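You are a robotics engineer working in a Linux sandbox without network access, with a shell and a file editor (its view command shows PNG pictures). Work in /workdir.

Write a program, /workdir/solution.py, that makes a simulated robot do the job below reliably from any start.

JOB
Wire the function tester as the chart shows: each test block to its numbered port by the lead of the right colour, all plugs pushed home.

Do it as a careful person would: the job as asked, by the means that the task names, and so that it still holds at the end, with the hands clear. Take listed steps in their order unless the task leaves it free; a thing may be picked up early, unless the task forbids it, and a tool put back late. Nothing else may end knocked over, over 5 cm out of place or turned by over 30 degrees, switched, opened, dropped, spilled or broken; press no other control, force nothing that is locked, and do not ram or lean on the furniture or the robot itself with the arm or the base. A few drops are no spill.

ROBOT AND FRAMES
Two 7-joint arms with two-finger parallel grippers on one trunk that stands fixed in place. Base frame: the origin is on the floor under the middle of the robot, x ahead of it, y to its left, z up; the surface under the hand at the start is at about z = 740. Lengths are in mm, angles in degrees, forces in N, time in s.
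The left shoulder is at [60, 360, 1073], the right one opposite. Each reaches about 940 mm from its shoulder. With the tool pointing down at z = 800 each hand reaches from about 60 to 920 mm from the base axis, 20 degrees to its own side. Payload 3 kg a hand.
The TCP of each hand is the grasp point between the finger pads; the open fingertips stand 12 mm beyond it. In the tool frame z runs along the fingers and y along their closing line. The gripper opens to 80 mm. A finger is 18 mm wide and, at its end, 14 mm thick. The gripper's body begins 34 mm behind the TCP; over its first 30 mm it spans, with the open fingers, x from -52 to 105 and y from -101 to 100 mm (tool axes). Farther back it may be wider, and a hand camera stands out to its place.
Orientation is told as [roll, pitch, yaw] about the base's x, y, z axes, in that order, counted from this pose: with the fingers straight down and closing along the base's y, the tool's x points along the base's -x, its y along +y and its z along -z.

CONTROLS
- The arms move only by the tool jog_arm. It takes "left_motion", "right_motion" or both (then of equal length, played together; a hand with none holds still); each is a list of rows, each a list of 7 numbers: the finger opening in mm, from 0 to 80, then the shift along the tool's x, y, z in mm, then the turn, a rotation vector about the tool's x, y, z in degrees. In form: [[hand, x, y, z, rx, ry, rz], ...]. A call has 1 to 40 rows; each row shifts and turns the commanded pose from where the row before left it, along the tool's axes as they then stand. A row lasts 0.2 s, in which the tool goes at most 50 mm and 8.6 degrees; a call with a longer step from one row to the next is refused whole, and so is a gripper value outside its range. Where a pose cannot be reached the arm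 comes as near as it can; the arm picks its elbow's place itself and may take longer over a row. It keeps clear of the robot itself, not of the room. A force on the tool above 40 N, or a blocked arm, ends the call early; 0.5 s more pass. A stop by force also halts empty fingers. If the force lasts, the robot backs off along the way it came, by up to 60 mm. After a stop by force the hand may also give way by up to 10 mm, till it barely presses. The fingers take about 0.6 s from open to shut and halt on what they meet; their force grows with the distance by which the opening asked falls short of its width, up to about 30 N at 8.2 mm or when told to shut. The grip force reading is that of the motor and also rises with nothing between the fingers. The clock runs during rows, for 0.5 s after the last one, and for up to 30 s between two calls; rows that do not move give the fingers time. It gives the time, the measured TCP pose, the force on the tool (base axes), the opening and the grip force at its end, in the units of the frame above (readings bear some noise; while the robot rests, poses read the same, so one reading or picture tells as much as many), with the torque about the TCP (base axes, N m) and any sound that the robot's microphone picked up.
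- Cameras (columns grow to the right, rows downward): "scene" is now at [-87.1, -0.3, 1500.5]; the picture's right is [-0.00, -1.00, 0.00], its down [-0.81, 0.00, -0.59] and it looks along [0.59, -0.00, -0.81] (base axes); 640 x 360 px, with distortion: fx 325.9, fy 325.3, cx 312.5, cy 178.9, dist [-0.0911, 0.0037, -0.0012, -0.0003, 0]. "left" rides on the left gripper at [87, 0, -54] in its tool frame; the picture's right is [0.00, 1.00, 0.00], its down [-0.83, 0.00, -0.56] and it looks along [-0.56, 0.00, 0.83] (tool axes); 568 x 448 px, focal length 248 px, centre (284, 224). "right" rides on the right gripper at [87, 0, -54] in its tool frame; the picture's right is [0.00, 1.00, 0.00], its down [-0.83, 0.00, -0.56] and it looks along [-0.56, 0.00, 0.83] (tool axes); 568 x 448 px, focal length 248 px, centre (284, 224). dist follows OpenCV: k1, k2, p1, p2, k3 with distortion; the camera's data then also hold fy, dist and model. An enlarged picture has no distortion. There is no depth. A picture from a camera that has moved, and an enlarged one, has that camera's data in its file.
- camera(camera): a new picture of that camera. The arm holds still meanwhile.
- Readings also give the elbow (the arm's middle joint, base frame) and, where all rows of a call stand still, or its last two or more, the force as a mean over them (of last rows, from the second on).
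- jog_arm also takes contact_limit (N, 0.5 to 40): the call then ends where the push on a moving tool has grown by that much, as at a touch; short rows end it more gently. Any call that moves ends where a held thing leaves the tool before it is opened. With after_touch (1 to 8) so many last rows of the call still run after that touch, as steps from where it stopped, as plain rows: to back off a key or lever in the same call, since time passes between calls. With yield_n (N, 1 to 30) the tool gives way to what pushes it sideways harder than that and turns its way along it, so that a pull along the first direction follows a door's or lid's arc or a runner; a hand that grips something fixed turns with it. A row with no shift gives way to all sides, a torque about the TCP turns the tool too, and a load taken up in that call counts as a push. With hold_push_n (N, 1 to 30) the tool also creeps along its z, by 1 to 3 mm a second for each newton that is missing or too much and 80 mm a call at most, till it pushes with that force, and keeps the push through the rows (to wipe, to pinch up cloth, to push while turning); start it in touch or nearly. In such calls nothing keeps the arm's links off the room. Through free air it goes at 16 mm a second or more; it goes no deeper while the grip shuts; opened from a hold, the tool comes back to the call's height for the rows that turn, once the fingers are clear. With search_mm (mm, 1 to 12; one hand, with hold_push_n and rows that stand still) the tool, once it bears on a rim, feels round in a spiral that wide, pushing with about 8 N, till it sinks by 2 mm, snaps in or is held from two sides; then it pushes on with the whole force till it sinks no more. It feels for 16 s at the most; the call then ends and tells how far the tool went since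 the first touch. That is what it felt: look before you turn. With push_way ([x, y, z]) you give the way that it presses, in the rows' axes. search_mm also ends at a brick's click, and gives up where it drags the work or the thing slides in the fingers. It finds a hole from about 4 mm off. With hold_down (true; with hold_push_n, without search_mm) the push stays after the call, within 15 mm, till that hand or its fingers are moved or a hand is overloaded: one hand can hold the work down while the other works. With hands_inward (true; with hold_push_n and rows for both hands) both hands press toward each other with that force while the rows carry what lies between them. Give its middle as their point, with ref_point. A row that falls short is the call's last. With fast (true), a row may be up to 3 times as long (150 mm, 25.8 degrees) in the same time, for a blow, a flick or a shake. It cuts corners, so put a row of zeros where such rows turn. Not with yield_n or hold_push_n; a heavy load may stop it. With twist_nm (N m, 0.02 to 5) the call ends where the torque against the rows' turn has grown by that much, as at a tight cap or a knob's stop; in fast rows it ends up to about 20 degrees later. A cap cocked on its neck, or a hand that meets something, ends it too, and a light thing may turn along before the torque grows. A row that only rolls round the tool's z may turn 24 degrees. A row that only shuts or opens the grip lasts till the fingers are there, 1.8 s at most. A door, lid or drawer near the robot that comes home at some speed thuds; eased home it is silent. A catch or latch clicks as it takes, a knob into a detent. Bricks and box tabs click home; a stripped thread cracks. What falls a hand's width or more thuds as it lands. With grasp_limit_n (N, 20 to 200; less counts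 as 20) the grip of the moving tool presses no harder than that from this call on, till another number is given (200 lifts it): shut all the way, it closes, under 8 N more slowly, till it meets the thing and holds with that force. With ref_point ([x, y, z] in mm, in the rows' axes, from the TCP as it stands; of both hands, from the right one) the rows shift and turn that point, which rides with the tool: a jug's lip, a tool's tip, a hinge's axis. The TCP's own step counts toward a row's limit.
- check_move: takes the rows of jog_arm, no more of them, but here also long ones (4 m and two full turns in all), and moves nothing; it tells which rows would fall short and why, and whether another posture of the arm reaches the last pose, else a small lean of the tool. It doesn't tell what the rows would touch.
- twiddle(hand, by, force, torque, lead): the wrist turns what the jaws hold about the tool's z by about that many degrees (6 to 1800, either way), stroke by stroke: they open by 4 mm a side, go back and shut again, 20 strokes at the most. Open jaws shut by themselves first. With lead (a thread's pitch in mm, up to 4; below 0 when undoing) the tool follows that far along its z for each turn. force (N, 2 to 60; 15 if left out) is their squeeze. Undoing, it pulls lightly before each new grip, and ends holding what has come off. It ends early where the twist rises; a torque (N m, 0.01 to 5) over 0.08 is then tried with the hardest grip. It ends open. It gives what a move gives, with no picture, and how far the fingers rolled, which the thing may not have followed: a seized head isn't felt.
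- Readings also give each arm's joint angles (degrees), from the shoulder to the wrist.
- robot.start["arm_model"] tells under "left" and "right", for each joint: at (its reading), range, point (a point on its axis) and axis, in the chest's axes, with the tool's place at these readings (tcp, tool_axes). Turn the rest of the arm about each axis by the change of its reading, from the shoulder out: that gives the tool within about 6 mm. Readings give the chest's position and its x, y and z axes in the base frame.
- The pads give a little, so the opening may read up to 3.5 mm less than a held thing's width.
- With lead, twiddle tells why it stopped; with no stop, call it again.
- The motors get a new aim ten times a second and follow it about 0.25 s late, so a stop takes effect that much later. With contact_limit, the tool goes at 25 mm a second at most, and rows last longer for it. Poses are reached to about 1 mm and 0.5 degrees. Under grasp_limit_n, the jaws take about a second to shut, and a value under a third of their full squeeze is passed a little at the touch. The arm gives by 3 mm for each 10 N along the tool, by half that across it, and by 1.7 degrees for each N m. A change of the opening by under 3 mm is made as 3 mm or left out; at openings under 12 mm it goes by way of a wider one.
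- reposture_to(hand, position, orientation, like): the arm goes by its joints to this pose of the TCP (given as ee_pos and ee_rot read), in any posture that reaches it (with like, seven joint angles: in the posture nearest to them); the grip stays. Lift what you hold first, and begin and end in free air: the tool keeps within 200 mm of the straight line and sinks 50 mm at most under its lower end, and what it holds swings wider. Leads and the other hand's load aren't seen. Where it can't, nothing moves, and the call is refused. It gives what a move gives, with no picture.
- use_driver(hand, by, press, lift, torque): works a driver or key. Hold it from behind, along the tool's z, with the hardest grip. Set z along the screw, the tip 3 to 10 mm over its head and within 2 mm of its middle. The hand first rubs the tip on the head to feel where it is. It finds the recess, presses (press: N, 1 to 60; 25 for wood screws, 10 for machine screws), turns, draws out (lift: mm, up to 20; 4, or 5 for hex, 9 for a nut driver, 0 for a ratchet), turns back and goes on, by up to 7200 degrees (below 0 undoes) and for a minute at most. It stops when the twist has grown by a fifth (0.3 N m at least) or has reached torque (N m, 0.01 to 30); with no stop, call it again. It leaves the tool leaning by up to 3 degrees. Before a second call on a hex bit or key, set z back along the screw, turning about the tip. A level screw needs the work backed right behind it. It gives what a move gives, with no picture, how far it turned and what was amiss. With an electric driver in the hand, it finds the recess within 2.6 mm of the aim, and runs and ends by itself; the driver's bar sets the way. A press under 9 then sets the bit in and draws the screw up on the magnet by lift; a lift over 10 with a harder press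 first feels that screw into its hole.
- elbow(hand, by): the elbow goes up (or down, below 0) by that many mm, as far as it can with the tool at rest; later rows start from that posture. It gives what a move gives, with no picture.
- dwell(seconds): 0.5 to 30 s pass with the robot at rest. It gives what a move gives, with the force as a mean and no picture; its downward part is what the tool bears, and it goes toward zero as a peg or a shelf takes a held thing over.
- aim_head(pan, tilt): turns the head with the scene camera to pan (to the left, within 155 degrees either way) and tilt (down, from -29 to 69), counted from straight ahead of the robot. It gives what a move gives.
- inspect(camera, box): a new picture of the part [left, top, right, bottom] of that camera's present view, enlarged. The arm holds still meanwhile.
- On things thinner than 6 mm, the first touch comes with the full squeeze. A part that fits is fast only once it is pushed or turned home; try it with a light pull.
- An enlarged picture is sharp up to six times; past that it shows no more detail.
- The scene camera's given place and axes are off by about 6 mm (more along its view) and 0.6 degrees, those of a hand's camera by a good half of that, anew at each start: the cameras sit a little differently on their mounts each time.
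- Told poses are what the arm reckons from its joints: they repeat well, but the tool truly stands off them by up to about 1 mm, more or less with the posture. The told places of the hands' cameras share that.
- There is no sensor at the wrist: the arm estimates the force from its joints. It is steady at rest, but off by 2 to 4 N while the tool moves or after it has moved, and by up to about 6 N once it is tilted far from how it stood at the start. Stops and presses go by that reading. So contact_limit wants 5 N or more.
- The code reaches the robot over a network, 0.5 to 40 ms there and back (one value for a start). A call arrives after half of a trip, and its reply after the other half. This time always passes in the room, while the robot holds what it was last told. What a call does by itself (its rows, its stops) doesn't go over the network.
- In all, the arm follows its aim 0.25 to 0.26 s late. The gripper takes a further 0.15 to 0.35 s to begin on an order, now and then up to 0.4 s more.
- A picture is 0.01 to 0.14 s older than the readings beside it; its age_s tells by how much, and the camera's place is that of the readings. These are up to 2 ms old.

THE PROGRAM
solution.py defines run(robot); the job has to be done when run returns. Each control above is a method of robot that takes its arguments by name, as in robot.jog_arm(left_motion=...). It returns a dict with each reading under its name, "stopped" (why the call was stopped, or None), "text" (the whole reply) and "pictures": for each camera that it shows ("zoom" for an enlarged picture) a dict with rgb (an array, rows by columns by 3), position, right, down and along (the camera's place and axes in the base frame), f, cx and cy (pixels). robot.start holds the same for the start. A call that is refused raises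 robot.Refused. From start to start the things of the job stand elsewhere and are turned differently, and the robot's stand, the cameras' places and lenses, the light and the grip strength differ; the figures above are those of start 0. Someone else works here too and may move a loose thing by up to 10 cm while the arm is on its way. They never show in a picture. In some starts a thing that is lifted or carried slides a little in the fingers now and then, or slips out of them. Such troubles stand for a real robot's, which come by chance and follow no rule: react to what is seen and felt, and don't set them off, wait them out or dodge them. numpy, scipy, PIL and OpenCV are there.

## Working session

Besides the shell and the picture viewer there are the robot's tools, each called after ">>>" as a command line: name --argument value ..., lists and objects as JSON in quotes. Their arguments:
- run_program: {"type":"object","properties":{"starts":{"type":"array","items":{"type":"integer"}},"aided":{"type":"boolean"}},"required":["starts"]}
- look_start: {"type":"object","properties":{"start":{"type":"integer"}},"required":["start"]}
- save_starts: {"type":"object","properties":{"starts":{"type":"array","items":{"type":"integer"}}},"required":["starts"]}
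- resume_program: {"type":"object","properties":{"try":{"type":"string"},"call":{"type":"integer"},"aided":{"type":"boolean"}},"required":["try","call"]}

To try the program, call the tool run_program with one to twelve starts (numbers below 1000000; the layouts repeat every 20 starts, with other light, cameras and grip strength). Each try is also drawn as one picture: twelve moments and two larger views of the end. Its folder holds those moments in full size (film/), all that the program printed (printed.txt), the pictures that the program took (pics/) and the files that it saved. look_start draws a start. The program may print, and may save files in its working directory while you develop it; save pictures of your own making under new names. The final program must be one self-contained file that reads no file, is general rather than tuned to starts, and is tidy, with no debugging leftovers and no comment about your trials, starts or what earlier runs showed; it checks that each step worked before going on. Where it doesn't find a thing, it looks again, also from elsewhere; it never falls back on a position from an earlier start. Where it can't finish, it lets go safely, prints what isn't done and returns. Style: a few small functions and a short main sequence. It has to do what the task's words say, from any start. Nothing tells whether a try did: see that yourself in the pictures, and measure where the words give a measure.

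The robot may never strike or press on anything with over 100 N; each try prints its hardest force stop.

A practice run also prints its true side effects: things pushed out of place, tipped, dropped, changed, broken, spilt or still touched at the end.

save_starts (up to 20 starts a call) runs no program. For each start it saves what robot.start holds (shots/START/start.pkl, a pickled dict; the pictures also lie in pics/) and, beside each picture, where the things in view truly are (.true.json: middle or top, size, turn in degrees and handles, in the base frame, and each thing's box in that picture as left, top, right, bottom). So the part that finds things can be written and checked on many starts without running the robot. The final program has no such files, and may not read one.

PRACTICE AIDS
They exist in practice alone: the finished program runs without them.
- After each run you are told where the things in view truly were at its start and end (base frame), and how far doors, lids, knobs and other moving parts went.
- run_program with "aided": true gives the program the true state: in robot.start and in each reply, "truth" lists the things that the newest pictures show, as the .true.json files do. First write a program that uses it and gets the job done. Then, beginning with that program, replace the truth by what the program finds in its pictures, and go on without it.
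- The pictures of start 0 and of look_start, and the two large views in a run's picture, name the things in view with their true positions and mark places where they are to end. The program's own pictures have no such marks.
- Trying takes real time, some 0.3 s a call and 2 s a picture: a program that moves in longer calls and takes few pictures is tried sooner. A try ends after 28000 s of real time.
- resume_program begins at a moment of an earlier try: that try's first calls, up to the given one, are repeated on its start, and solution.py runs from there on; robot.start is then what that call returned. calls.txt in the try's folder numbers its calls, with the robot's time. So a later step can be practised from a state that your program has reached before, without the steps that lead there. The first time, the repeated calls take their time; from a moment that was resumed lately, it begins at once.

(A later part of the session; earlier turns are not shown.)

```bash
cd /workdir; cat src/10_head.py src/20_pictures.py src/30_reading.py
```

```text
"""Wire the function tester as its chart shows.

The head camera reads the chart and the labels, the hand cameras measure the sockets. Then, looking
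anew before every step, the robot lays out plugs that it cannot grip where they lie, and carries the
others to their sockets, looks how each sits in the fingers and pushes it home. Last, it pushes all again.

Lengths are in mm, angles in degrees, all in the base frame. A heading is a direction seen from above.
"""
from contextlib import suppress
from dataclasses import dataclass
from functools import lru_cache
from itertools import product

import cv2
import numpy as np
from scipy import ndimage
from scipy.optimize import least_squares, linear_sum_assignment, minimize
from scipy.sparse import coo_matrix, csgraph
from scipy.spatial import KDTree
from scipy.spatial.transform import Rotation

UP = np.array([0.0, 0.0, 1.0])
TABLE = 740.0
SOCKET_HEIGHT, FIXTURE_HEIGHT = 40.0, 102.0
BODY, THICK, PIN, BOOT, CORD = 27.0, 15.0, 10.0, 11.0, 5.0
GRIP_BACK, GRIP_LEAN, GRIP_OPENING, NARROW_OPENING = 3.5, 15.0, 28, 20
PLUG_WIDTHS, CORD_WIDTHS = (11.0, 21.5), (0.8, 9.0)
CARRY, PINCH_CLEARANCE, DISTRUST = 90.0, 1.0, 1000.0
HOIST_LEAN, OVERHANG, ACROSS = 35.0, 55.0, 280.0
GENTLE, PUSH = 7, 23
HEAD_VIEWS, MOST_STEPS = ((0, 47), (6, 43), (-6, 51), (12, 47)), 70
HUES = {'red': 0, 'yellow': 48, 'green': 135, 'blue': 218}
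COLOURS = [*HUES, 'white']
SIDES = {'left': 1, 'right': -1}


class Failed(Exception):
    """A step did not work."""


def unit(heading):
    return np.array([np.cos(np.radians(heading)), np.sin(np.radians(heading)), 0.0])


def heading_of(way):
    return float(np.degrees(np.arctan2(way[1], way[0])))


def wrap(angle):
    return (angle + 180.0) % 360.0 - 180.0


def at_height(point, height):
    return np.array([point[0], point[1], TABLE + height])


def apart(a, b):
    """Distance seen from above."""
    return np.linalg.norm((np.asarray(a) - b)[..., :2], axis=-1)


def lack(value, wanted):
    return np.clip(wanted - value, 0, None)


def descend(misfit, start, steps, tolerance):
    """The values near `start` for which the misfit is least."""
    simplex = start + np.vstack([np.zeros(len(steps)), np.diag(steps)])
    return minimize(misfit, start, method='Nelder-Mead', options={'initial_simplex': simplex, 'xatol': 0.1, 'fatol': tolerance}).x


# ---------------------------------------------------------------- pictures

class Picture:
    """A picture with its camera's pose, put right by the error of the camera's mount."""

    def __init__(self, data, error):
        axes = np.column_stack([data['right'], data['down'], data['along']])
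        self.data, self.rgb = data, data['rgb']
        self.position = data['position'] + axes @ error[:3]
        self.axes = axes @ Rotation.from_rotvec(error[3:], degrees=True).as_matrix()

    def project(self, points):
        seen = (np.asarray(points) - self.position) @ self.axes
        x, y = np.moveaxis(seen[..., :2] / np.maximum(seen[..., 2:], 1.0), -1, 0)
        if 'dist' in self.data:
            r2 = np.minimum(x * x + y * y, 2.0)
            k = 1 + self.data['dist'][0] * r2 + self.data['dist'][1] * r2 * r2
            x, y = k * x, k * y
        f = self.data['f']
        return np.stack([self.data['cx'] + f * x, self.data['cy'] + self.data.get('fy', f) * y], -1)

    def sample(self, points):
        """The colours at a grid of points, and which of the points are in view."""
        pixels = (self.project(points) - 0.5).astype(np.float32)
        inside = ((pixels >= 0) & (pixels <= np.array(self.rgb.shape[1::-1]) - 1)).all(-1)
        return cv2.remap(self.rgb, pixels, None, cv2.INTER_LINEAR).astype(np.float32), inside


class Sheet:
    """A rectangle in space, as a grid with one point every `step` mm."""

    def __init__(self, middle, right, down, size, step):
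        self.axes, self.step = np.array([right, down]), step
        self.origin = middle - np.array(size) / 2 @ self.axes
        self.points = self.place(np.stack(np.meshgrid(*[np.arange(int(s / step)) for s in size]), -1))

    def place(self, pixels):
        return self.origin + np.asarray(pixels) * self.step @ self.axes

    def pixel(self, points):
        return (np.asarray(points) - self.origin) @ self.axes.T / self.step


def plan_sheet(middle, heading, size):
    """A level sheet with 1 mm pixels, seen from above with that heading at the top."""
    return Sheet(middle, unit(heading - 90), -unit(heading), size, 1.0)


class Camera:
    def __init__(self, robot, name):
        self.robot, self.name, self.error = robot, name, np.zeros(6)
        self.whole = None

    def look(self):
        self.whole = Picture(self.robot.camera(camera=self.name)['pictures'][self.name], self.error)
        return self.whole

    def zoom(self, points):
        """An enlarged picture of those points; the camera has not moved since look()."""
        pixels = self.whole.project(np.reshape(points, (-1, 3)))
        full = np.array(self.whole.rgb.shape[1::-1])
        low, high = pixels.min(0) - 4, pixels.max(0) + 4
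        size = full * np.clip(((high - low) / full).max(), 1 / 6, 1)
        corner = np.clip((low + high - size) / 2, 0, full - size)
        box = [int(v) for v in (*corner, *(corner + size))]
        return Picture(self.robot.inspect(camera=self.name, box=box)['pictures']['zoom'], self.error)

    def scan(self, sheet, tiles):
        """The sheet's colours, put together from so many enlarged pictures side by side."""
        parts = np.array_split(sheet.points, tiles, axis=1)
        return np.hstack([self.zoom(part[::4, ::4]).sample(part)[0] for part in parts])


def colour_labels(rgb, grey):
    """For each pixel the index of its lead colour, or -1; `grey` is the colour of the ground."""
    hue, saturation, value = cv2.split(cv2.cvtColor((rgb / grey).astype(np.float32), cv2.COLOR_RGB2HSV))
    labels = np.full(hue.shape, -1)
    for index, middle in enumerate(HUES.values()):
        chroma = saturation * value * (abs(wrap(hue - middle)) < 23)
        labels[(saturation > 0.25) & (chroma > 0.2) & (chroma > 0.4 * cv2.dilate(chroma, np.ones((5, 5))))] = index
    return labels


def dark_dots(rgb, step):
    """Pixels and contrasts of the socket-sized dark dots that lie on light ground."""
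    grey = cv2.GaussianBlur(rgb.mean(-1), (0, 0), 0.8 / step)
    ring = np.zeros((2 * round(6.5 / step) + 1,) * 2, np.uint8)
    cv2.circle(ring, (len(ring) // 2,) * 2, len(ring) // 2, 1)
    ground = cv2.erode(grey, ring)
    contrast = (ground - grey) / (ground + 10)
    peaks = (contrast > 0.3) & (contrast == ndimage.maximum_filter(contrast, len(ring)))
    half, dots = len(ring) // 2, []
    for v, u in np.argwhere(peaks[half:-half, half:-half]) + half:
        patch = grey[v - half:v + half + 1, u - half:u + half + 1]
        dark = np.clip(ground[v, u] - 0.3 * (ground[v, u] - grey[v, u]) - patch, 0, None)
        dv, du = ndimage.center_of_mass(dark * ndimage.binary_fill_holes(ring))
        dots.append([u - half + du, v - half + dv, contrast[v, u]])
    return np.reshape(dots, (-1, 3))


# ---------------------------------------------------------------- the fixture and the chart

class Wall:
    """The plane of the front faces of the tester and the blocks, with the sockets from left to right."""

    def __init__(self, sockets):
        self.sockets, self.middle = sockets, sockets.mean(0)
        slope = np.polyfit(sockets[:, 1], sockets[:, 0], 1)[0]
        self.heading = -float(np.degrees(np.arctan(slope)))
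        self.inward, self.right = unit(self.heading), unit(self.heading - 90)

    def gap(self, points):
        """How far the points lie in front of the wall."""
        return (self.middle - points) @ self.inward

    def sheet(self, middle, size, step):
        return Sheet(middle, self.right, -UP, size, step)


def find_wall(head):
    """The wall, from the straight row of ten socket holes."""
    sheet = plan_sheet(at_height([600, 30], SOCKET_HEIGHT), 0.0, (1140, 360))
    dots = dark_dots(head.scan(sheet, 3), sheet.step)
    rows = []
    for slope in np.arange(-0.25, 0.25, 0.003):
        level = dots[:, 1] - slope * dots[:, 0]
        rows += [dots[abs(level - own) < 3] for own in level]
    row = max(rows, key=lambda dots: dots[:, 2].sum(), default=dots)
    if len(row) < 2 * len(COLOURS):
        raise Failed('the row of sockets is not in sight')
    row = row[np.argsort(-row[:, 2])[:2 * len(COLOURS)]]
    return Wall(sheet.place(row[np.argsort(row[:, 0]), :2]))


def glyphs(ink):
    """The writing in a patch (ink high, ground low), cropped and scaled so that it can be compared."""
    ink = cv2.resize(ink, None, fx=3, fy=3, interpolation=cv2.INTER_CUBIC)
    ink = ink - np.percentile(ink, 30)
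    parts, count = ndimage.label(ink > 0.5 * np.percentile(ink, 98))
    if count == 0:
        raise Failed('a label cannot be read')
    areas = np.bincount(parts.ravel())[1:]
    x, y, w, h = cv2.boundingRect(np.isin(parts, 1 + np.flatnonzero(areas > 0.1 * areas.max())).astype(np.uint8))
    crop = cv2.resize(ink[y:y + h, x:x + w], (64, 24), interpolation=cv2.INTER_AREA)
    crop = cv2.GaussianBlur(crop, (0, 0), 1.0).ravel()
    return (crop - crop.mean()) / np.linalg.norm(crop - crop.mean())


def read_labels(head, wall):
    """The writing over each socket: {socket: name} of the blocks and {socket: digit} of the ports."""
    sheet = wall.sheet(wall.middle + 12 * UP, (apart(wall.sockets[0], wall.sockets[-1]) + 160, 70), 0.5)
    grey = head.scan(sheet, 3).mean(-1)
    names, digits = {}, {}
    for socket, (u, v) in enumerate(np.round(sheet.pixel(wall.sockets)).astype(int)):
        plate, beside = (grey[v, [u - d, u + d]].mean() for d in (22, 52))
        if beside < 0.6 * plate:
            names[socket] = glyphs(grey[v - 70:v - 30, u - 70:u + 70])
        else:
            digits[socket] = glyphs(-grey[v - 69:v - 14, u - 30:u + 30])
    return names, digits


def chart_tags(grey):
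    """The corners of the chart's dark name tags, from the top row down."""
    light = grey > 0.5 * cv2.dilate(grey, np.ones((41, 41)))
    dark = cv2.morphologyEx(np.uint8(~light), cv2.MORPH_CLOSE, np.ones((3, 3)))
    dark = cv2.morphologyEx(np.uint8(ndimage.binary_fill_holes(dark)), cv2.MORPH_OPEN, np.ones((21, 21)))
    tags = []
    for outline in cv2.findContours(dark, cv2.RETR_EXTERNAL, cv2.CHAIN_APPROX_NONE)[0]:
        points = outline[:, 0].astype(np.float32)
        corners = points[[np.argmax(points @ way) for way in ([-1, -1], [1, -1], [1, 1], [-1, 1])]]
        width, height = apart(corners[1], corners[0]), apart(corners[3], corners[0])
        x, y, w, h = cv2.boundingRect(outline)
        written = light[y + h // 3:y + h - h // 3, x + w // 8:x + w - w // 8].mean() > 0.12
        if written and 2 * height < width < min(3.6 * height, 200) and cv2.contourArea(outline) > 0.9 * width * height:
            tags.append(corners)
    columns = [[tag for tag in tags if abs(tag[0, 0] - own[0, 0]) < 50] for own in tags]
    return sorted(max(columns, key=len, default=[]), key=lambda tag: tag[0, 1])


def read_chart(head, wall):
    """The chart's rows as (block name, lead colour, port digit)."""
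    back = 0.45 * wall.inward + np.sqrt(1 - 0.45 ** 2) * UP
    sheet = Sheet(wall.middle + 240 * wall.inward + 120 * UP, wall.right, -back, (840, 420), 0.8)
    rgb = head.scan(sheet, 2)
    tags = chart_tags(rgb.mean(-1))
    if len(tags) != len(COLOURS):
        raise Failed('the chart is not in sight')
    box = np.float32([[0, 0], [110, 0], [110, 40], [0, 40]])
    slope = np.mean([(tag[1] + tag[2] - tag[0] - tag[3]) / 2 for tag in tags], 0)
    rows = []
    for tag in tags:
        down = (tag[2] + tag[3] - tag[0] - tag[1]) / 2
        even = tag.mean(0) + (box / box[2] - 0.5) @ np.float32([slope, down])
        warp = cv2.getAffineTransform(even[:3].astype(np.float32), box[:3] + np.float32([0, 10]))
        rows.append(read_row(cv2.warpAffine(rgb, warp, (520, 60), borderMode=cv2.BORDER_REPLICATE)))
    return rows


def read_row(rgb):
    """One straightened row of the chart; its tag fills columns 0 to 110 and rows 10 to 50."""
    grey = rgb.mean(-1)
    paper = np.percentile(rgb[:, 120:380].reshape(-1, 3), 70, axis=0)
    line = np.bincount(colour_labels(rgb[15:52, 120:180], paper).ravel() + 1, minlength=len(COLOURS))[1:]
    colour = COLOURS[line.argmax()] if line.max() > 150 else 'white'
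    ink = rgb.max(-1) < 0.55 * paper.max()
    ink[:, :330] = False
    marks = [(x + w // 2, y + h // 2) for x, y, w, h, _ in cv2.connectedComponentsWithStats(ink.astype(np.uint8))[2][1:]
             if 18 < h < 40 and w < 30 and abs(y + h / 2 - 30) < 14]
    if not marks:
        raise Failed('a port number on the chart cannot be read')
    u, v = min(marks)
    return glyphs(grey[12:48, 3:107]), colour, glyphs(-grey[max(v - 19, 0):v + 20, u - 16:u + 17])


def match(written, labels):
    """For each piece of writing, the socket whose label looks the same."""
    likeness = np.array(written) @ np.array(list(labels.values())).T
    rows, columns = linear_sum_assignment(likeness, maximize=True)
    if len(rows) < len(written) or likeness[rows, columns].min() < 0.5:
        raise Failed('the chart does not agree with the labels')
    return [list(labels)[column] for column in columns]


def read_wiring(head, wall):
    """For each lead colour its two sockets, the left one first; and which sockets are blocks and which ports."""
    names, colours, digits = zip(*read_chart(head, wall))
    blocks, ports = read_labels(head, wall)
    if sorted(colours) != sorted(COLOURS) or len(blocks) != len(ports):
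        raise Failed('the chart does not agree with the bench')
    wiring = {colour: sorted(ends) for colour, *ends in zip(colours, match(names, blocks), match(digits, ports))}
    return wiring, list(blocks), list(ports)
```

```bash
cd /workdir; cat src/40_hand.py src/50_calibrate.py src/60_map.py
```

```text
# ---------------------------------------------------------------- the hands

@dataclass
class Pose:
    """A place of the TCP. The hand's camera side faces `heading` and is raised by `lean`."""
    point: np.ndarray
    heading: float
    lean: float

    @property
    def axes(self):
        ahead, c, s = unit(self.heading), np.cos(np.radians(self.lean)), np.sin(np.radians(self.lean))
        return np.column_stack([c * ahead + s * UP, unit(self.heading - 90), s * ahead - c * UP])

    def shifted(self, by):
        return Pose(self.point + by, self.heading, self.lean)

    def at_height(self, height):
        return Pose(at_height(self.point, height), self.heading, self.lean)

    def raised(self, height):
        """The pose at that height, unless it is higher."""
        return self.at_height(max(height, self.point[2] - TABLE))

    def tipped(self, by, about):
        """The pose with so much more lean, turned about that point."""
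        pose = Pose(about, self.heading, self.lean + by)
        return pose.shifted(pose.axes @ self.axes.T @ (self.point - about))

    def distance(self, other):
        """How far off the other pose is, with a degree counted as a millimetre."""
        return np.linalg.norm([*(self.point - other.point), self.heading - other.heading, self.lean - other.lean])

    def toward(self, other, share):
        return Pose(*(a + share * (b - a) for a, b in zip(vars(self).values(), vars(other).values())))


class Hand:
    LENS = np.array([87.0, 0.0, -54.0])

    def __init__(self, robot, side):
        self.robot, self.side, self.sign = robot, side, SIDES[side]
        self.camera = Camera(robot, side)
        self.shoulder = np.array([60.0, 360.0 * self.sign, 1073.0])
        self.home = Pose(np.array([380.0, 540.0 * self.sign, 1060.0]), 180.0 * self.sign, 0.0)
        self.pose, self.opening, self.rest_posture = self.home, 80.0, None
        self.read(robot.start)

    def read(self, reply):
        self.reply = reply
        self.width, self.force = reply[f'{self.side}_width'], np.array(reply[f'{self.side}_wrist_force'])
        self.joints = np.array(reply[f'{self.side}_joint angles'])
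        turn = Rotation.from_euler('xyz', reply[f'{self.side}_ee_rot'], degrees=True)
        self.axes = turn.as_matrix() @ np.diag([-1.0, 1.0, -1.0])
        heading = self.pose.heading + wrap(heading_of(self.axes[:, 0]) - self.pose.heading)
        self.pose = Pose(np.array(reply[f'{self.side}_ee_pos']), heading, np.degrees(np.arcsin(self.axes[2, 0])))
        return reply

    def route(self, poses, step, turn):
        """The rows that lead through the poses, each with the pose that it ends in."""
        last, point, axes = self.pose, self.pose.point, self.axes
        for goal in poses:
            swing = np.hypot(goal.heading - last.heading, goal.lean - last.lean)
            tip = np.degrees(Rotation.from_matrix(axes.T @ last.axes).magnitude())
            count = int(max(np.linalg.norm(goal.point - last.point) / step, (swing + tip) / turn)) + 1
            for i in range(1, count + 1):
                pose = last.toward(goal, i / count)
                lag = Rotation.from_matrix(last.axes.T @ self.axes).as_rotvec() * (last is self.pose)
                aim = pose.axes @ Rotation.from_rotvec(lag * (1 - i / count)).as_matrix()
                twist = Rotation.from_matrix(axes.T @ aim).as_rotvec(degrees=True)
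                yield [self.opening, *map(float, axes.T @ (pose.point - point)), *map(float, twist)], pose
                point, axes = pose.point, aim
            last = goal

    def turned(self, heading, point):
        """That heading, counted the way round in which this arm's wrist gets there over that point."""
        middle = heading_of(point - self.shoulder) + 152 * self.sign
        return middle + wrap(heading - middle)

    def strain(self, point):
        """A cost for working far from the shoulder, or close under it."""
        return 0.1 * apart(point, self.shoulder) + lack(apart(point, self.shoulder), 370)

    def reaches(self, *poses):
        rows = [row for row, _ in self.route(poses, 150.0, 30.0)]
        return 'every row is in reach' in self.robot.check_move(**{f'{self.side}_motion': rows})

    def jog(self, rows, **options):
        try:
            return self.read(self.robot.jog_arm(**{f'{self.side}_motion': rows}, **options))
        except self.robot.Refused as reason:
            raise Failed(f'a move of the {self.side} hand was refused') from reason

    def move(self, *poses, step=40.0, **options):
        """Go through the poses; tells whether the hand got to the last one."""
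        route = list(self.route(poses, step, 8.0))
        for first in range(0, len(route), 18):
            rows, ends = zip(*route[first:first + 18])
            self.pose = ends[len(ends) // 2]
            if self.jog(list(rows), **options)['stopped']:
                return False
        return self.pose.distance(poses[-1]) < 5

    def go(self, *poses):
        """Go through free air."""
        if not self.move(*poses) and (self.reply['stopped'] or not self.move(poses[-1])):
            raise Failed(f'the {self.side} hand did not get where it was sent')

    def ease(self, *poses):
        """Go gently, stopping at every touch or tug; after one, go on only if it has passed and that gains way."""
        for pose in poses:
            left = np.inf
            while not self.move(pose, contact_limit=GENTLE) and self.pose.distance(pose) > 5.5:
                before, left = left, self.pose.distance(pose)
                if before - left < 8 or np.linalg.norm(self.force) > 5.5:
                    raise Failed(f'the {self.side} hand is held back')

    def settle(self, pose):
        """Take out what is left of the way to a pose close by."""
        for _ in range(2):
            if np.linalg.norm(self.pose.point - pose.point) > 0.8:
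                self.move(pose, contact_limit=GENTLE)

    def lower(self, pose):
        """Come down to the table; tells whether the fingers got there, or came to rest on something."""
        self.ease(pose.at_height(CARRY - 25), pose.shifted(13 * UP))
        self.settle(pose.shifted(13 * UP))
        self.move(pose, step=1.5, contact_limit=GENTLE)
        return self.pose.point[2] - pose.point[2] < 2

    def still(self, rows):
        return [[self.opening] + [0.0] * 6] * rows

    def grip(self, opening):
        self.opening = float(opening)
        self.jog(self.still(3))

    def viewpoint(self, lens, heading, lean):
        """The pose that puts the camera at `lens`."""
        pose = Pose(lens, heading, lean)
        return pose.shifted(-pose.axes @ self.LENS)

    def park(self):
        """Up and out to the side, into the posture from which every errand starts."""
        arrived = self.move(self.pose.raised(150), self.home)
        if self.rest_posture is None:
            self.rest_posture = self.joints
        elif not arrived or abs(self.joints - self.rest_posture).max() > 25:
            with suppress(self.robot.Refused):
                reply = self.robot.reposture_to(hand=self.side, position=self.home.point.tolist(),
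                                                orientation=[0, 0, 0], like=self.rest_posture.tolist())
                self.pose = self.home
                self.read(reply)


# ---------------------------------------------------------------- calibration

def socket_pictures(hand, wall, blocks, ports):
    """Pictures of the sockets on the hand's side: straight on first, then with the hand turned."""
    tester = wall.sockets[ports].mean(0)
    outer = wall.sockets[[s for s in blocks if (wall.sockets[s, 1] - tester[1]) * hand.sign > 0] or ports].mean(0)
    views = [(outer, 120, 0, 190, 180, 0), ((outer + tester) / 2, 120, 0, 190, 180, 0), (tester, 120, 0, 190, 180, 0),
             (tester, 170, 0, 140, 180, -20), (tester, 110, 110, 190, 90, 0), (tester, 60, 0, 200, 0, 20)]
    pictures = []
    for aim, gap, aside, height, heading, lean in views:
        lens = at_height(aim - gap * wall.inward - aside * hand.sign * wall.right, height)
        if hand.move(hand.viewpoint(lens, heading * hand.sign, lean)):
            pictures.append((hand.camera, hand.camera.look().data))
    hand.park()
    return pictures


def sightings(camera, data, wall, tolerance):
    """Where the picture shows the sockets, as (camera, picture data, socket, pixel)."""
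    picture = Picture(data, camera.error)
    found = []
    for socket, place in enumerate(wall.sockets):
        sheet = wall.sheet(place, (2 * tolerance + 16,) * 2, 0.4)
        rgb, inside = picture.sample(sheet.points)
        dots = dark_dots(rgb, sheet.step) if inside.mean() > 0.9 else []
        if len(dots):
            lowest = dots[dots[:, 1].argmax(), :2]
            found.append((camera, data, socket, picture.project(sheet.place(lowest))))
    return found


def adjust(wall, cameras, seen):
    """Fit a straight, level row of sockets and the errors of the cameras' mounts to the sightings."""
    spread = np.array([[6.0] * 3 + [0.6] * 3 if camera.name == 'scene' else [3.0] * 3 + [0.35] * 3 for camera in cameras])

    def unpack(x):
        shift, slant, rise, along = *x[spread.size:spread.size + 3], x[spread.size + 3:]
        across = (wall.sockets - wall.middle) @ wall.right + along
        middle = at_height(wall.middle + shift * wall.inward, SOCKET_HEIGHT + rise)
        return x[:spread.size].reshape(-1, 6) * spread, middle + np.outer(across, unit(wall.heading - 90 + slant))

    def misfit(x):
        errors, sockets = unpack(x)
        misses = [x[:spread.size], [x[spread.size + 2] / 0.7], x[spread.size:] / 30]
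        for camera, data, socket, pixel in seen:
            picture = Picture(data, errors[cameras.index(camera)])
            miss = (picture.project(sockets[socket]) - pixel) * np.linalg.norm(sockets[socket] - picture.position) / data['f']
            misses.append(miss / 0.6 / (1 + miss @ miss / 4) ** 0.4)
        return np.concatenate(misses)

    errors, sockets = unpack(least_squares(misfit, np.zeros(spread.size + 3 + len(wall.sockets))).x)
    for camera, error in zip(cameras, errors):
        camera.error = error
    return Wall(sockets)


def calibrate(head, hands, wall, blocks, ports):
    """The wall as all three cameras see it together; their mounts are put right on the way."""
    cameras = [head] + [hand.camera for hand in hands]
    from_head = [(head, head.whole.data, socket, head.whole.project(place)) for socket, place in enumerate(wall.sockets)]
    pictures = [socket_pictures(hand, wall, blocks, ports) for hand in hands]
    for count, tolerance in ((3, 22), (None, 8), (None, 3)):
        seen = [s for own in pictures for view in own[:count] for s in sightings(*view, wall, tolerance)]
        wall = adjust(wall, cameras, from_head + seen)
    if min(sum(s[0] is hand.camera for s in seen) for hand in hands) < len(wall.sockets):
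        raise Failed('the hands do not see the sockets')
    return wall
# ---------------------------------------------------------------- what lies on the table

@dataclass
class Plug:
    """A plug lying on the table: the middle of its body and the heading of its pin."""
    point: np.ndarray
    heading: float


class Map:
    """The leads on a level sheet with 1 mm pixels, as seen from `eye`."""

    def __init__(self, sheet, rgb, valid, eye, wall):
        self.sheet, self.rgb, self.valid, self.eye = sheet, rgb, valid, eye
        self.places = sheet.points[::8, ::8].reshape(-1, 3)
        self.inside = ndimage.distance_transform_edt(np.pad(valid, 1))[1:-1, 1:-1]
        rgb = cv2.GaussianBlur(rgb, (0, 0), 0.7) + 1
        small = cv2.resize(rgb, None, fx=0.25, fy=0.25, interpolation=cv2.INTER_AREA)
        ground = cv2.resize(cv2.medianBlur(np.uint8(small.clip(1, 255)), 17), rgb.shape[1::-1])
        in_front = wall.gap(sheet.points) > 3
        self.labels = colour_labels(rgb, np.median(rgb[valid & in_front], axis=0))
        light, warmth = (rgb / ground).min(-1) - 1, (rgb / ground) @ [1, 0, -1]
        white = (light > 0.2) & (light > 0.3 * cv2.dilate(light, np.ones((5, 5))))
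        shaded = ndimage.binary_dilation(white, iterations=7) & ~ndimage.binary_dilation(self.labels >= 0, iterations=5)
        self.labels[(self.labels < 0) & (white | shaded & (warmth > 0.065)) & in_front] = COLOURS.index('white')
        self.labels[~valid] = -1
        for index in range(len(COLOURS)):
            parts, _ = ndimage.label(self.labels == index)
            self.labels[(parts > 0) & (np.bincount(parts.ravel())[parts] < 40)] = -1

    def pixel(self, points):
        """Where the points show on the sheet."""
        rays = points - self.eye
        return self.sheet.pixel(self.eye + rays * (self.sheet.origin[2] - self.eye[2]) / rays[..., 2:])

    def at(self, image, points):
        u, v = np.moveaxis(self.pixel(points), -1, 0)
        return ndimage.map_coordinates(image, [v, u], order=1, mode='nearest')

    def own(self, colour):
        return self.labels == COLOURS.index(colour)

    def evidence(self, colour):
        """1 where the lead shows, -1 on the bare table, and between them where it may be covered."""
        return np.float32(np.where(self.own(colour), 1, np.where((self.labels < 0) & self.valid, -1, -0.1)))

    def clearances(self, colour, courses=()):
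        """Three pictures of distances: to any other lead, also where it runs hidden; to their plugs; and to this lead."""
        others = [np.uint8(self.own(other)) for other in COLOURS if other != colour]
        plugs = [cv2.morphologyEx(mask, cv2.MORPH_OPEN, cv2.getStructuringElement(cv2.MORPH_ELLIPSE, (11, 11))) for mask in others]
        cv2.polylines(others[0], [np.int32(self.pixel(course)) for course in courses], False, 1)
        return [cv2.distanceTransform(np.uint8(sum(masks) == 0), cv2.DIST_L2, 5).clip(0, 500)
                for masks in (others, plugs, [self.own(colour)])]

    def likeness(self, evidence, point, heading):
        """How well the outline of a plug with its boot covers the lead's colour (1 at best)."""
        ahead, aside = unit(heading), unit(heading + 90)
        body = [point + a * BODY / 2 * ahead + b * THICK / 2 * aside + c * THICK / 2 * UP
                for a in (-1, 1) for b in (-1, 1) for c in (-1, 1)]
        boot = [point - a * ahead + b * w * aside for a, w in ((BODY / 2, 4), (BODY / 2 + BOOT + 8, 2)) for b in (-1, 1)]
        middle = np.round(self.pixel(point))
        outline = np.zeros((81, 81), np.uint8)
        for corners in (body, boot):
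            pixels = np.int32(16 * (self.pixel(np.array(corners)) - middle + 40))
            cv2.fillConvexPoly(outline, cv2.convexHull(pixels), 255, cv2.LINE_AA, 4)
        return (cv2.getRectSubPix(evidence, (81, 81), tuple(middle)) * outline).sum() / outline.sum()

    def plugs(self, colour):
        """The plugs of that colour, the clearest first."""
        evidence = self.evidence(colour)
        density = cv2.GaussianBlur(np.float32(self.own(colour)), (0, 0), 6)
        fits = []
        for peak in np.argwhere((density > 0.45) & (density == ndimage.maximum_filter(density, 15))):
            below = self.sheet.place(peak[::-1])
            start = self.eye + (below - self.eye) * (TABLE + THICK / 2 - self.eye[2]) / (below[2] - self.eye[2])

            def misfit(x):
                return -self.likeness(evidence, start + [x[0], x[1], 0], x[2])
            x = descend(misfit, min(([0.0, 0.0, heading] for heading in range(0, 360, 10)), key=misfit), [2, 2, 8], 0.001)
            fits.append((misfit(x), Plug(start + [*x[:2], 0], wrap(x[2]))))
        found = []
        for misfit, plug in sorted(fits, key=lambda fit: fit[0]):
            if misfit < -0.25 and all(apart(plug.point, other.point) > THICK for other in found):
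                found.append(plug)
        return found

    def trace(self, colour, point):
        """Follow a cord from that point to its far end, also under other leads; its course as points 5 mm apart."""
        off = cv2.distanceTransform(np.uint8(~self.own(colour)), cv2.DIST_L2, 5)
        covered = cv2.dilate(self.evidence(colour), np.ones((7, 7))) > -1
        nodes = 2 * np.argwhere((off < np.where(covered, 40, 6))[::2, ::2])[:, ::-1]
        toll = 1 / (cv2.GaussianBlur(np.float32(self.own(colour)), (0, 0), 2)[nodes[:, 1], nodes[:, 0]] + 0.1)
        a, b = KDTree(nodes).query_pairs(3, output_type='ndarray').T
        graph = coo_matrix((apart(nodes[a], nodes[b]) * (toll[a] + toll[b]), (a, b)), (len(nodes),) * 2)
        far, before = csgraph.dijkstra(graph, False, apart(nodes, self.pixel(point)).argmin(), True)
        path = [np.where(np.isfinite(far) & (toll < 2), far, 0).argmax()]
        while before[path[-1]] >= 0:
            path.append(before[path[-1]])
        course = ndimage.uniform_filter1d(self.sheet.place(nodes[path[::-1]]), 5, axis=0, mode='nearest')
        run = np.cumsum([0, *apart(course[1:], course[:-1])])
        return np.column_stack([np.interp(np.arange(0, run[-1] + 1, 5), run, axis) for axis in course.T])

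    def lying_on(self, course):
        """The colours that show along that course."""
        return {colour for colour in COLOURS if self.at(np.float32(self.own(colour)), course).max() > 0.9}

    def empty(self, sockets):
        """The numbers of the sockets whose holes show."""
        dots = dark_dots(self.rgb, self.sheet.step)
        return {number for number, pixel in enumerate(self.pixel(sockets)) if (apart(dots, [*pixel, 0]) < 5).any()}

    def cord_near(self, colour, point, heading, eye):
        """Where the cord is that showed at that point from `eye`: off to that heading or, if raised, nearer the eye."""
        aside, up = (grid.ravel() for grid in np.meshgrid(np.arange(-16, 16.1, 0.5), np.arange(0, 31, 2)))
        point = at_height(point, CORD / 2)
        places = point + np.outer(aside, unit(heading)) + np.outer(up, (eye - point) / (eye - point)[2])
        strength = self.at(cv2.GaussianBlur(self.evidence(colour), (0, 0), 2), places) - 0.008 * abs(aside) - 0.005 * up
        if strength.max() < -0.2:
            raise Failed(f'the {colour} cord is no longer there')
        return places[strength.argmax()]


def table_top(rgb):
    """Which pixels of a plan view show the table: as far from its middle as its grey prevails."""
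    smooth = cv2.blur(rgb, (3, 3)) + 1.0
    tint = smooth / smooth.sum(-1, keepdims=True)
    height, width = rgb.shape[:2]
    rows, columns = slice(height // 3, 2 * height // 3), slice(width // 3, 2 * width // 3)
    grey = np.median(smooth[rows, columns], (0, 1))
    vote = ((np.linalg.norm(tint - grey / grey.sum(), axis=-1) < 0.035) & (smooth.sum(-1) > 0.4 * grey.sum())) - 0.5
    down, across = np.cumsum(vote[:, columns].mean(1)), np.cumsum(vote[rows].mean(0))
    top = np.zeros((height, width), bool)
    top[:down.argmax() - 4, across.argmin() + 5:across.argmax() - 4] = True
    return top


def survey(head, hands, wall):
    """The map of the table in front of the wall, from the head; the hands are parked."""
    eye = head.look().position
    sheet = plan_sheet(at_height(wall.middle - 136 * wall.inward, CORD / 2), wall.heading, (1280, 408))
    rgb = head.scan(sheet, 3)
    valid = table_top(rgb)
    rays = (sheet.points - eye) / np.linalg.norm(sheet.points - eye, axis=-1, keepdims=True)
    for hand in hands:
        for along in (-90, -30, 30):
            valid &= np.linalg.norm(np.cross(rays, hand.shoulder + [0, along * hand.sign, 0] - eye), axis=-1) > 72
    return Map(sheet, rgb, valid, eye, wall)
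```

```bash
cd /workdir; cat src/65_held.py src/70_plan.py
```

```text
# ---------------------------------------------------------------- the plug in the hand

@lru_cache
def plug_parts(roll):
    """Points on the body, boot, cord and pin of a plug that points along x, and whether each has the lead's colour."""
    def rod(*rings):
        return np.array([[along, *(radius * unit(turn)[:2])] for along, radius in rings for turn in range(0, 360, 30)])

    half = np.array([BODY, THICK - 0.6, THICK - 0.6]) / 2
    body = np.vstack([corner * (half - cut) for corner in product((-1, 1), repeat=3) for cut in 1.6 * (1 - np.eye(3))])
    return [(Rotation.from_euler('x', roll, degrees=True).apply(body), 255), (rod((-half[0], 4.6), (-half[0] - BOOT, 2.9)), 255),
            (rod((-half[0], 2.3), (-70, 2.3)), 255), (rod((half[0], 2.5), (half[0] + PIN - 1, 2.5)), 0)]


def held_evidence(picture, pose):
    """1 where the picture shows the tint of the plug in a hand with that pose, -1 where it does not.

    The tint is counted from the table's, so that even a white plug in the hand's shadow has one.
    """
    rgb = cv2.GaussianBlur(np.float32(picture.rgb), (0, 0), 1.3) + 1
    saturation = cv2.cvtColor(rgb[:120], cv2.COLOR_RGB2HSV)[..., 1]
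    tint = rgb / np.median(rgb[:120][saturation < np.percentile(saturation, 25) + 0.08], axis=0)
    tint -= tint.mean(-1, keepdims=True)
    u, v = picture.project(pose.point + 5 * unit(pose.heading) - 3 * UP).astype(int)
    own = np.median(tint[v - 25:v + 25, u - 25:u + 25], (0, 1))
    share = tint @ own / (own @ own + 1e-6)
    evidence = np.float32(np.where(share < 3, np.clip(3 * (share - 0.52), -1, 1), -1))
    evidence[int(picture.project(pose.point - 26 * unit(pose.heading) - 8 * UP)[1]):] = 0
    return evidence


def fit_held(picture, pose, roll):
    """Where the root of the held plug's pin is in the tool frame, and the lean of the hand that makes the plug level."""
    evidence, frame = held_evidence(picture, pose), np.array([unit(pose.heading), unit(pose.heading + 90), UP])

    def misfit(x):
        outline, pitch = np.zeros(evidence.shape, np.uint8), Rotation.from_euler('y', -x[3], degrees=True)
        for points, shade in plug_parts(roll):
            pixels = picture.project(pose.point + (x[:3] + pitch.apply(points)) @ frame) - 0.5
            cv2.fillConvexPoly(outline, cv2.convexHull(np.int32(16 * pixels)), shade, cv2.LINE_AA, 4)
        return -np.vdot(np.float32(outline), evidence) / 255

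    ahead, _, up, pitch = min((descend(misfit, [5, 0, -8, pitch], [3, 1.5, 3, 10], 3) for pitch in (-25, 0, 20)), key=misfit)
    cos, sin, _ = unit(pitch)
    return [ahead + BODY / 2 * cos, 0, up + BODY / 2 * sin] @ frame @ pose.axes, pose.lean - pitch
# ---------------------------------------------------------------- what to do next

@dataclass
class End:
    """A loose end of a lead: its plug if that shows, and its cord from there on, as seen from `eye`."""
    colour: str
    plug: Plug
    course: np.ndarray
    eye: np.ndarray


@dataclass
class Step:
    """Something that a hand can do with a lead: it comes down to `pose` with that opening, and then follows `path`."""
    cost: float
    action: object
    hand: Hand
    end: End
    opening: float
    pose: Pose
    path: list
    socket: int = None


@lru_cache
def hand_outline(opening):
    """Points on the fingers, the body and the camera of a hand, in its tool frame."""
    lines = []
    for x, y in product((-1, 1), repeat=2):
        lines += [[(9 * x, y * opening / 2, 12), (9 * x, y * (opening / 2 + 14), 12), (11 * x, y * (opening / 2 + 26), -23)],
                  [(18 * x, 101 * y, -35), (32 * x, 101 * y, -95), (45 * x, 0, -113)],
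                  [(-18, 16 * y, -35), (-52, 16 * y, -45), (-52, 16 * y, -81)],
                  [(32, 13 * y, -80), (73, 13 * y, -64), (92, 13 * y, -50), (105, 13 * y, -65)]]
        lines += [[(half * x, 0, z), (half * x, 101 * y, z)] for half, z in ((3, -35), (10, -35), (18, -35), (23, -55), (27, -75))]
    return np.vstack([np.linspace(a, b, int(np.linalg.norm(np.subtract(a, b)) / 9) + 2)
                      for line in lines for a, b in zip(line, line[1:])])


def over_table(point, heading, lean, clearance):
    """The pose over that point in which the fingertips clear the table by so much."""
    tip = 12 * np.cos(np.radians(lean)) + 9 * abs(np.sin(np.radians(lean)))
    return Pose(at_height(point, tip + clearance), heading, lean)


class Bench:
    """The fixture, the wiring that is asked for, and how far it has come."""

    def __init__(self, wall, wiring, blocks, ports):
        self.wall, self.wiring, self.seated, self.tried = wall, wiring, set(), []
        self.lengths = dict.fromkeys(wiring, 0.0)
        self.axes = np.column_stack([wall.right, wall.inward, UP])
        self.boxes = [self.box(wall.sockets[ports].mean(0), 127, 0, 150, 103)]
        for socket in wall.sockets[blocks]:
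            self.boxes += [self.box(socket, 39, 0, 62, 77), self.box(socket, 32, 10, 55, 106)]

    def box(self, point, half_width, near, far, height):
        return at_height(point, 0) @ self.axes + [[-half_width, near, -50], [half_width, far, height]]

    def room(self, pose, opening):
        """How far a hand in that pose stays from the fixture and the seated plugs."""
        boxes = np.array(self.boxes + [self.box(self.wall.sockets[s], 9, -40, 0, 48) for s in self.seated])
        points = ((pose.point + hand_outline(opening) @ pose.axes.T) @ self.axes)[:, None]
        return np.maximum(boxes[:, 0] - points, points - boxes[:, 1]).max(-1).min()

    def least_gap(self, points):
        """How far from the wall things are to be laid, for the hand to have room beside them."""
        aside = abs((points[:, None] - self.wall.sockets[list(self.seated)]) @ self.wall.right)
        return 135 + 25 * (aside < 55).any(1)

    def distrust(self, action, end, point):
        """An extra cost for doing again what has been tried on that lead at that place."""
        return 0.6 * DISTRUST * sum(step.action is action and step.end.colour == end.colour and apart(step.pose.point, point) < 35
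                                    for step in self.tried)

    def loose(self):
        """The colours of the leads that are not yet plugged in at both ends, as one text."""
        return ', '.join(colour for colour, sockets in self.wiring.items() if not self.seated.issuperset(sockets))

    def colour(self, socket):
        return next(colour for colour, sockets in self.wiring.items() if socket in sockets)

    def free(self, colour):
        return [socket for socket in self.wiring[colour] if socket not in self.seated]

    def anchors(self, colour):
        return [socket for socket in self.wiring[colour] if socket in self.seated]

    def ends(self, table, colour):
        """The loose ends of that lead; the longest that it has been seen to be is noted."""
        count = len(self.free(colour))
        plugs = [plug for plug in table.plugs(colour) if self.wall.gap(plug.point) > 12
                 or all(apart(plug.point, self.wall.sockets[socket]) > 45 for socket in self.seated)][:count]
        ends = [(plug, table.trace(colour, plug.point - (BODY / 2 + BOOT) * unit(plug.heading))) for plug in plugs]
        if len(ends) == 1 and count == 2:
            ends.append((None, ends[0][1][::-1]))
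        elif not ends and count == 1 and table.own(colour).any():
            ends.append((None, table.trace(colour, self.wall.sockets[self.anchors(colour)[0]])[::-1]))
        if len(ends) == 2:
            self.lengths[colour] = max(self.lengths[colour], *(5 * len(course) for _, course in ends))
        return [End(colour, *end, table.eye) for end in ends]

    def before(self, socket, gap, height):
        """A pose in front of that socket."""
        return Pose(at_height(self.wall.sockets[socket] - gap * self.wall.inward, height), self.wall.heading, GRIP_LEAN)

    def seat(self, socket):
        """The pose of a hand that holds a plug which is home in that socket."""
        return self.before(socket, BODY / 2 + GRIP_BACK, SOCKET_HEIGHT + 8)


def grip_pose(plug, heading, clearance):
    return over_table(plug.point - GRIP_BACK * unit(heading), heading, GRIP_LEAN, clearance)


def plug_grip(table, clearances, colour, plug, heading):
    """The opening and the pose that take the plug, or None if it is covered or boxed in.

    Where cords lie beside it, the fingers stay on top of them and open so little that none gets in between.
    """
    cords, plugs, _ = clearances
    ahead, aside = unit(plug.heading), unit(plug.heading + 90)
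    pads = at_height(plug.point - GRIP_BACK * ahead, CORD / 2) + np.linspace(-22, 22, 15)[:, None] * aside
    top = [a * ahead + b * (a > -BODY / 2) * aside for a in range(-20, 9, 2) for b in (-4, 0, 4)]
    if table.lying_on(at_height(plug.point, THICK) + top) - {colour}:
        return None
    if table.at(cords, pads).min() > 11:
        return GRIP_OPENING, grip_pose(plug, heading, 1.5)
    if table.at(plugs, pads[2:-2] + 5 * UP).min() > 12:
        return NARROW_OPENING, grip_pose(plug, heading, CORD + 1)


def landing(bench, table, clearances, colour, socket, hand):
    """Where the hand is to begin laying a hanging lead toward that socket, for its far plug to lie free; and the cost."""
    cords, plugs, _ = clearances
    wall, places = bench.wall, table.places
    side = np.sign(sum(bench.wiring[colour]) - 2 * socket) * wall.right
    holds = places + OVERHANG * wall.inward + 45 * side
    cost = lack(table.at(cords, places), 40) + 2 * lack(table.at(plugs, places), 80)
    cost += 0.15 * lack(table.at(table.inside, places), 80) ** 2 + 3 * lack(wall.gap(places), 175)
    cost += 3 * lack((places - wall.sockets[socket]) @ side, 100) + 20 * lack(holds[:, 1] * hand.sign, -ACROSS)
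    cost += abs(apart(places, wall.sockets[socket]) - bench.lengths[colour] + 100)
    return holds[cost.argmin()], cost.min()


def hoists(bench, table, clearances, end, hand):
    """For either socket, the way that lifts the whole lead clear and lays it down on top of all others, with its cost."""
    wall, height = bench.wall, bench.lengths[end.colour] + 25
    middle = end.course.mean(0)
    middle += (wall.gap(middle) - np.clip(wall.gap(middle) + 30, 170, 250) + OVERHANG) * wall.inward
    middle[1] = hand.sign * max(middle[1] * hand.sign, -ACROSS)
    for socket in bench.wiring[end.colour]:
        hold, cost = landing(bench, table, clearances, end.colour, socket, hand)
        yield cost, socket, [Pose(at_height(point, height), wall.heading, HOIST_LEAN) for point in (middle, hold)]


def carries(bench, action, hand, end, opening, pose, ways):
    """The steps that take a plug in that pose and bring it to its socket by one of the ways."""
    for cost, socket, path in ways:
        seat = bench.seat(socket)
        cost += hand.strain(seat.point) + hand.strain(pose.point) + bench.distrust(action, end, pose.point)
        path = [pose.at_height(200 if path else CARRY), *path, bench.before(socket, 90, CARRY), seat]
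        yield Step(cost, action, hand, end, opening, pose, path, socket)


def free_grip(bench, table, clearances, end, hand):
    """The opening and the pose that take the plug as it lies, or None."""
    grip = end.plug and plug_grip(table, clearances, end.colour, end.plug, hand.turned(end.plug.heading, end.plug.point))
    return grip if grip and bench.room(grip[1], GRIP_OPENING) > 3 else None


def plugging_steps(bench, table, clearances, end, hand):
    """Ways to carry a plug that lies free to a socket; the first plug of a lead goes by a hoist."""
    grip = free_grip(bench, table, clearances, end, hand)
    if grip and abs(grip[1].heading) < 200:
        ways = [(0, bench.free(end.colour)[0], [])] if bench.anchors(end.colour) else hoists(bench, table, clearances, end, hand)
        yield from carries(bench, plug_in, hand, end, *grip, ways)


def replugging_steps(bench, table, clearances, end, hand):
    """Ways to begin the lead anew: its seated plug is drawn out and goes by a hoist."""
    for socket in bench.anchors(end.colour):
        ways = hoists(bench, table, clearances, end, hand)
        for step in carries(bench, plug_anew, hand, end, GRIP_OPENING, bench.seat(socket), ways):
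            step.path[0] = bench.before(socket, 100, 200)
            yield step


def cord_places(end):
    """Places on the nearer half of the cord: their distance from the plug's middle, the point and the heading toward the plug."""
    for i in range(3, len(end.course) // 2, 2):
        yield BODY / 2 + BOOT + 5 * i, end.course[i], heading_of(end.course[i - 3] - end.course[i + 3])


def best_pinch(bench, table, clearances, end, hand, flip):
    """The best way to take the cord, with the camera toward the plug or (flip) away from it.

    Near the wall the hand only has room if the fingers close at a skew to the cord.
    Far from the plug is a last resort, as the cord then folds and may hook on a finger.
    """
    ways = []
    for length, point, heading in cord_places(end):
        cost = 0.6 * abs(length - 55) + DISTRUST * (length > 110) + hand.strain(point) + bench.distrust(lay_out, end, point)
        for skew, lean in product((0, 25, -25, 40, -40, 50, -50, 60, -60), (0, 9, -9)):
            pose = over_table(point, hand.turned(heading + skew + flip, point), lean, PINCH_CLEARANCE)
            to_wall = unit(heading + skew) @ bench.wall.inward
            if abs(pose.heading) < 235 and bench.wall.gap(point) > 30:
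                ways.append((cost + 0.7 * abs(skew) + abs(lean) + 20 * to_wall, pose, skew, length))
    for cost, pose, skew, length in sorted(ways, key=lambda way: way[0]):
        cos, sin, _ = unit(abs(skew))
        opening = round(2 * (7 + 9 * sin) / cos)
        pads = at_height(pose.point, CORD / 2) + np.linspace(-1, 1, 15)[:, None] * (opening / 2 + 7) * unit(pose.heading + 90)
        cords, plugs, own = (table.at(clearance, pads) for clearance in clearances)
        if cords.min() > 11.5 and plugs.min() > 16 and own[[0, -1]].min() > 10.5 and bench.room(pose, opening) > 3:
            return cost, opening, pose, pose.heading - skew, length


def free_place(bench, table, clearances, end, heading, length):
    """Where to put down a cord, held that far from its plug, so that the plug lies free with that heading.

    The cord behind the hand is neither to be pushed nor to drag its other plug far, and is to keep off other plugs.
    """
    cords, plugs, _ = clearances
    places, way = table.places, unit(heading)
    moved = apart(places, end.plug.point if end.plug else end.course[0])
    holds = places - length * way
    behind = end.course[int((length - BODY / 2 - BOOT) / 5):]
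    tail = behind[:40][-1]
    pads = places + np.linspace(-25, 25, 6)[:, None, None] * np.cross(UP, way)
    cost = 0.4 * moved + 10 * lack(moved, 45) + 8 * lack(table.at(cords, pads).min(0), 18) + 3 * lack(table.at(cords, holds), 15)
    cost += 1.5 * lack(apart(holds, tail), apart(behind[0], tail) - 10) + lack(5 * len(behind) + 80, apart(holds, behind[-1]))
    cost += 3 * lack((holds - tail) @ unit(heading_of(behind[0] - tail)), apart(behind[0], tail) / 2)
    cost += 3 * lack(table.at(plugs, np.linspace(holds, tail, 8)[1:5]).min(0), 25)
    for points, from_plugs in ((places, 45), (holds, 25)):
        cost += 10 * (lack(table.at(plugs, points), from_plugs) + 3 * lack(table.at(table.inside, points), 55)
                      + lack(bench.wall.gap(points), bench.least_gap(points)))
    for socket in bench.anchors(end.colour):
        boot = bench.wall.sockets[socket] - (BODY + BOOT) * bench.wall.inward
        cost += 50 * lack(bench.lengths[end.colour] - length - 60, np.maximum(apart(holds, boot), apart(places - 60 * way, boot)))
    return holds[cost.argmin()]


def laying_steps(bench, table, clearances, end, hand):
    """Ways to take the end by its cord and lay it in a free place, along the wall."""
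    needless = 0.6 * DISTRUST * bool(free_grip(bench, table, clearances, end, hand))
    for flip in (0, 180):
        pinch = best_pinch(bench, table, clearances, end, hand, flip)
        if pinch:
            cost, opening, pose, square, length = pinch
            square += np.clip((bench.wall.heading - square) % 180 - 90, -50, 50)
            goal = over_table(free_place(bench, table, clearances, end, square - flip, length), square, 0, 4)
            via = goal.shifted(max(length - 60, 0) * unit(square - flip)).at_height(max(CARRY, 30 + 0.8 * length))
            if bench.room(goal, GRIP_OPENING) > 3:
                cost += needless + lack(180, abs(square))
                yield Step(cost, lay_out, hand, end, opening, pose, [pose.at_height(CARRY), via, goal])


def raking_steps(bench, table, clearances, end, hand):
    """Ways to set the shut fingers down between the wall and the cord, and draw it out."""
    for length, point, heading in cord_places(end):
        draw = 85 - bench.wall.gap(point)
        if draw < 15 or abs(unit(heading) @ bench.wall.inward) > 0.6:
            continue
        path = point - np.linspace(-18, draw + 10, 12)[:, None] * bench.wall.inward
        clutter = sum(lack(table.at(clearance, path), 22).mean() for clearance in clearances[:2])
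        cost = 120 + 0.3 * abs(length - 115) + 10 * clutter + hand.strain(point) + bench.distrust(rake, end, point)
        for behind, (turn, lean) in product((14, 9, 6, 3), ((180, -10), (180, -20), (180, -28), (0, 35), (0, 44))):
            pose = over_table(point + behind * bench.wall.inward, hand.turned(bench.wall.heading + turn, point), lean, PINCH_CLEARANCE)
            if behind >= 14 - 0.25 * abs(lean) - 6 * (turn == 0) and bench.room(pose, 0) > 1.5:
                goal = pose.shifted(-(draw + behind) * bench.wall.inward)
                yield Step(cost + 8 * max(9 - behind, 0) + abs(lean), rake, hand, end, 0, pose, [goal])
                break


def queue(bench, table, leads):
    """The leads in the order in which to wire them: one that is begun, then the uppermost and nearest to the wall."""
    def place(colour):
        course = max((end.course for end in leads[colour]), key=len)
        covered = len(table.lying_on(ndimage.zoom(course, (3, 1), order=1)) & set(leads) - {colour})
        return bench.wall.gap(course).mean() + 150 * covered - 1000 * len(bench.anchors(colour))
    return [leads[colour] for colour in sorted(leads, key=place)]


def next_step(bench, table, hands):
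    """First fetch leads that lie with both plugs at the foot of the wall; then wire lead after lead."""
    def cramped(end):
        return not end.plug or bench.room(grip_pose(end.plug, end.plug.heading, 1.5), GRIP_OPENING) <= 3

    leads = {colour: ends for colour in COLOURS if (ends := bench.ends(table, colour))}
    clearances = {colour: table.clearances(colour, [leads[other][0].course for other in leads if other != colour])
                  for colour in leads}
    order, freeing = queue(bench, table, leads), (laying_steps, raking_steps, replugging_steps)
    stages = [(ends, freeing) for ends in order if all(map(cramped, ends))] + [*product(order, ((plugging_steps,), freeing))]
    for most in DISTRUST * np.array([1, 2, 3, 5, np.inf]):
        for ends, kinds in stages:
            steps = [step for end, kind, hand in product(ends, kinds, hands)
                     for step in kind(bench, table, clearances[end.colour], end, hand) if step.cost < most]
            for step in sorted(steps, key=lambda step: step.cost)[:12]:
                if step.hand.reaches(step.pose.at_height(150), step.pose, *step.path):
                    return step
```

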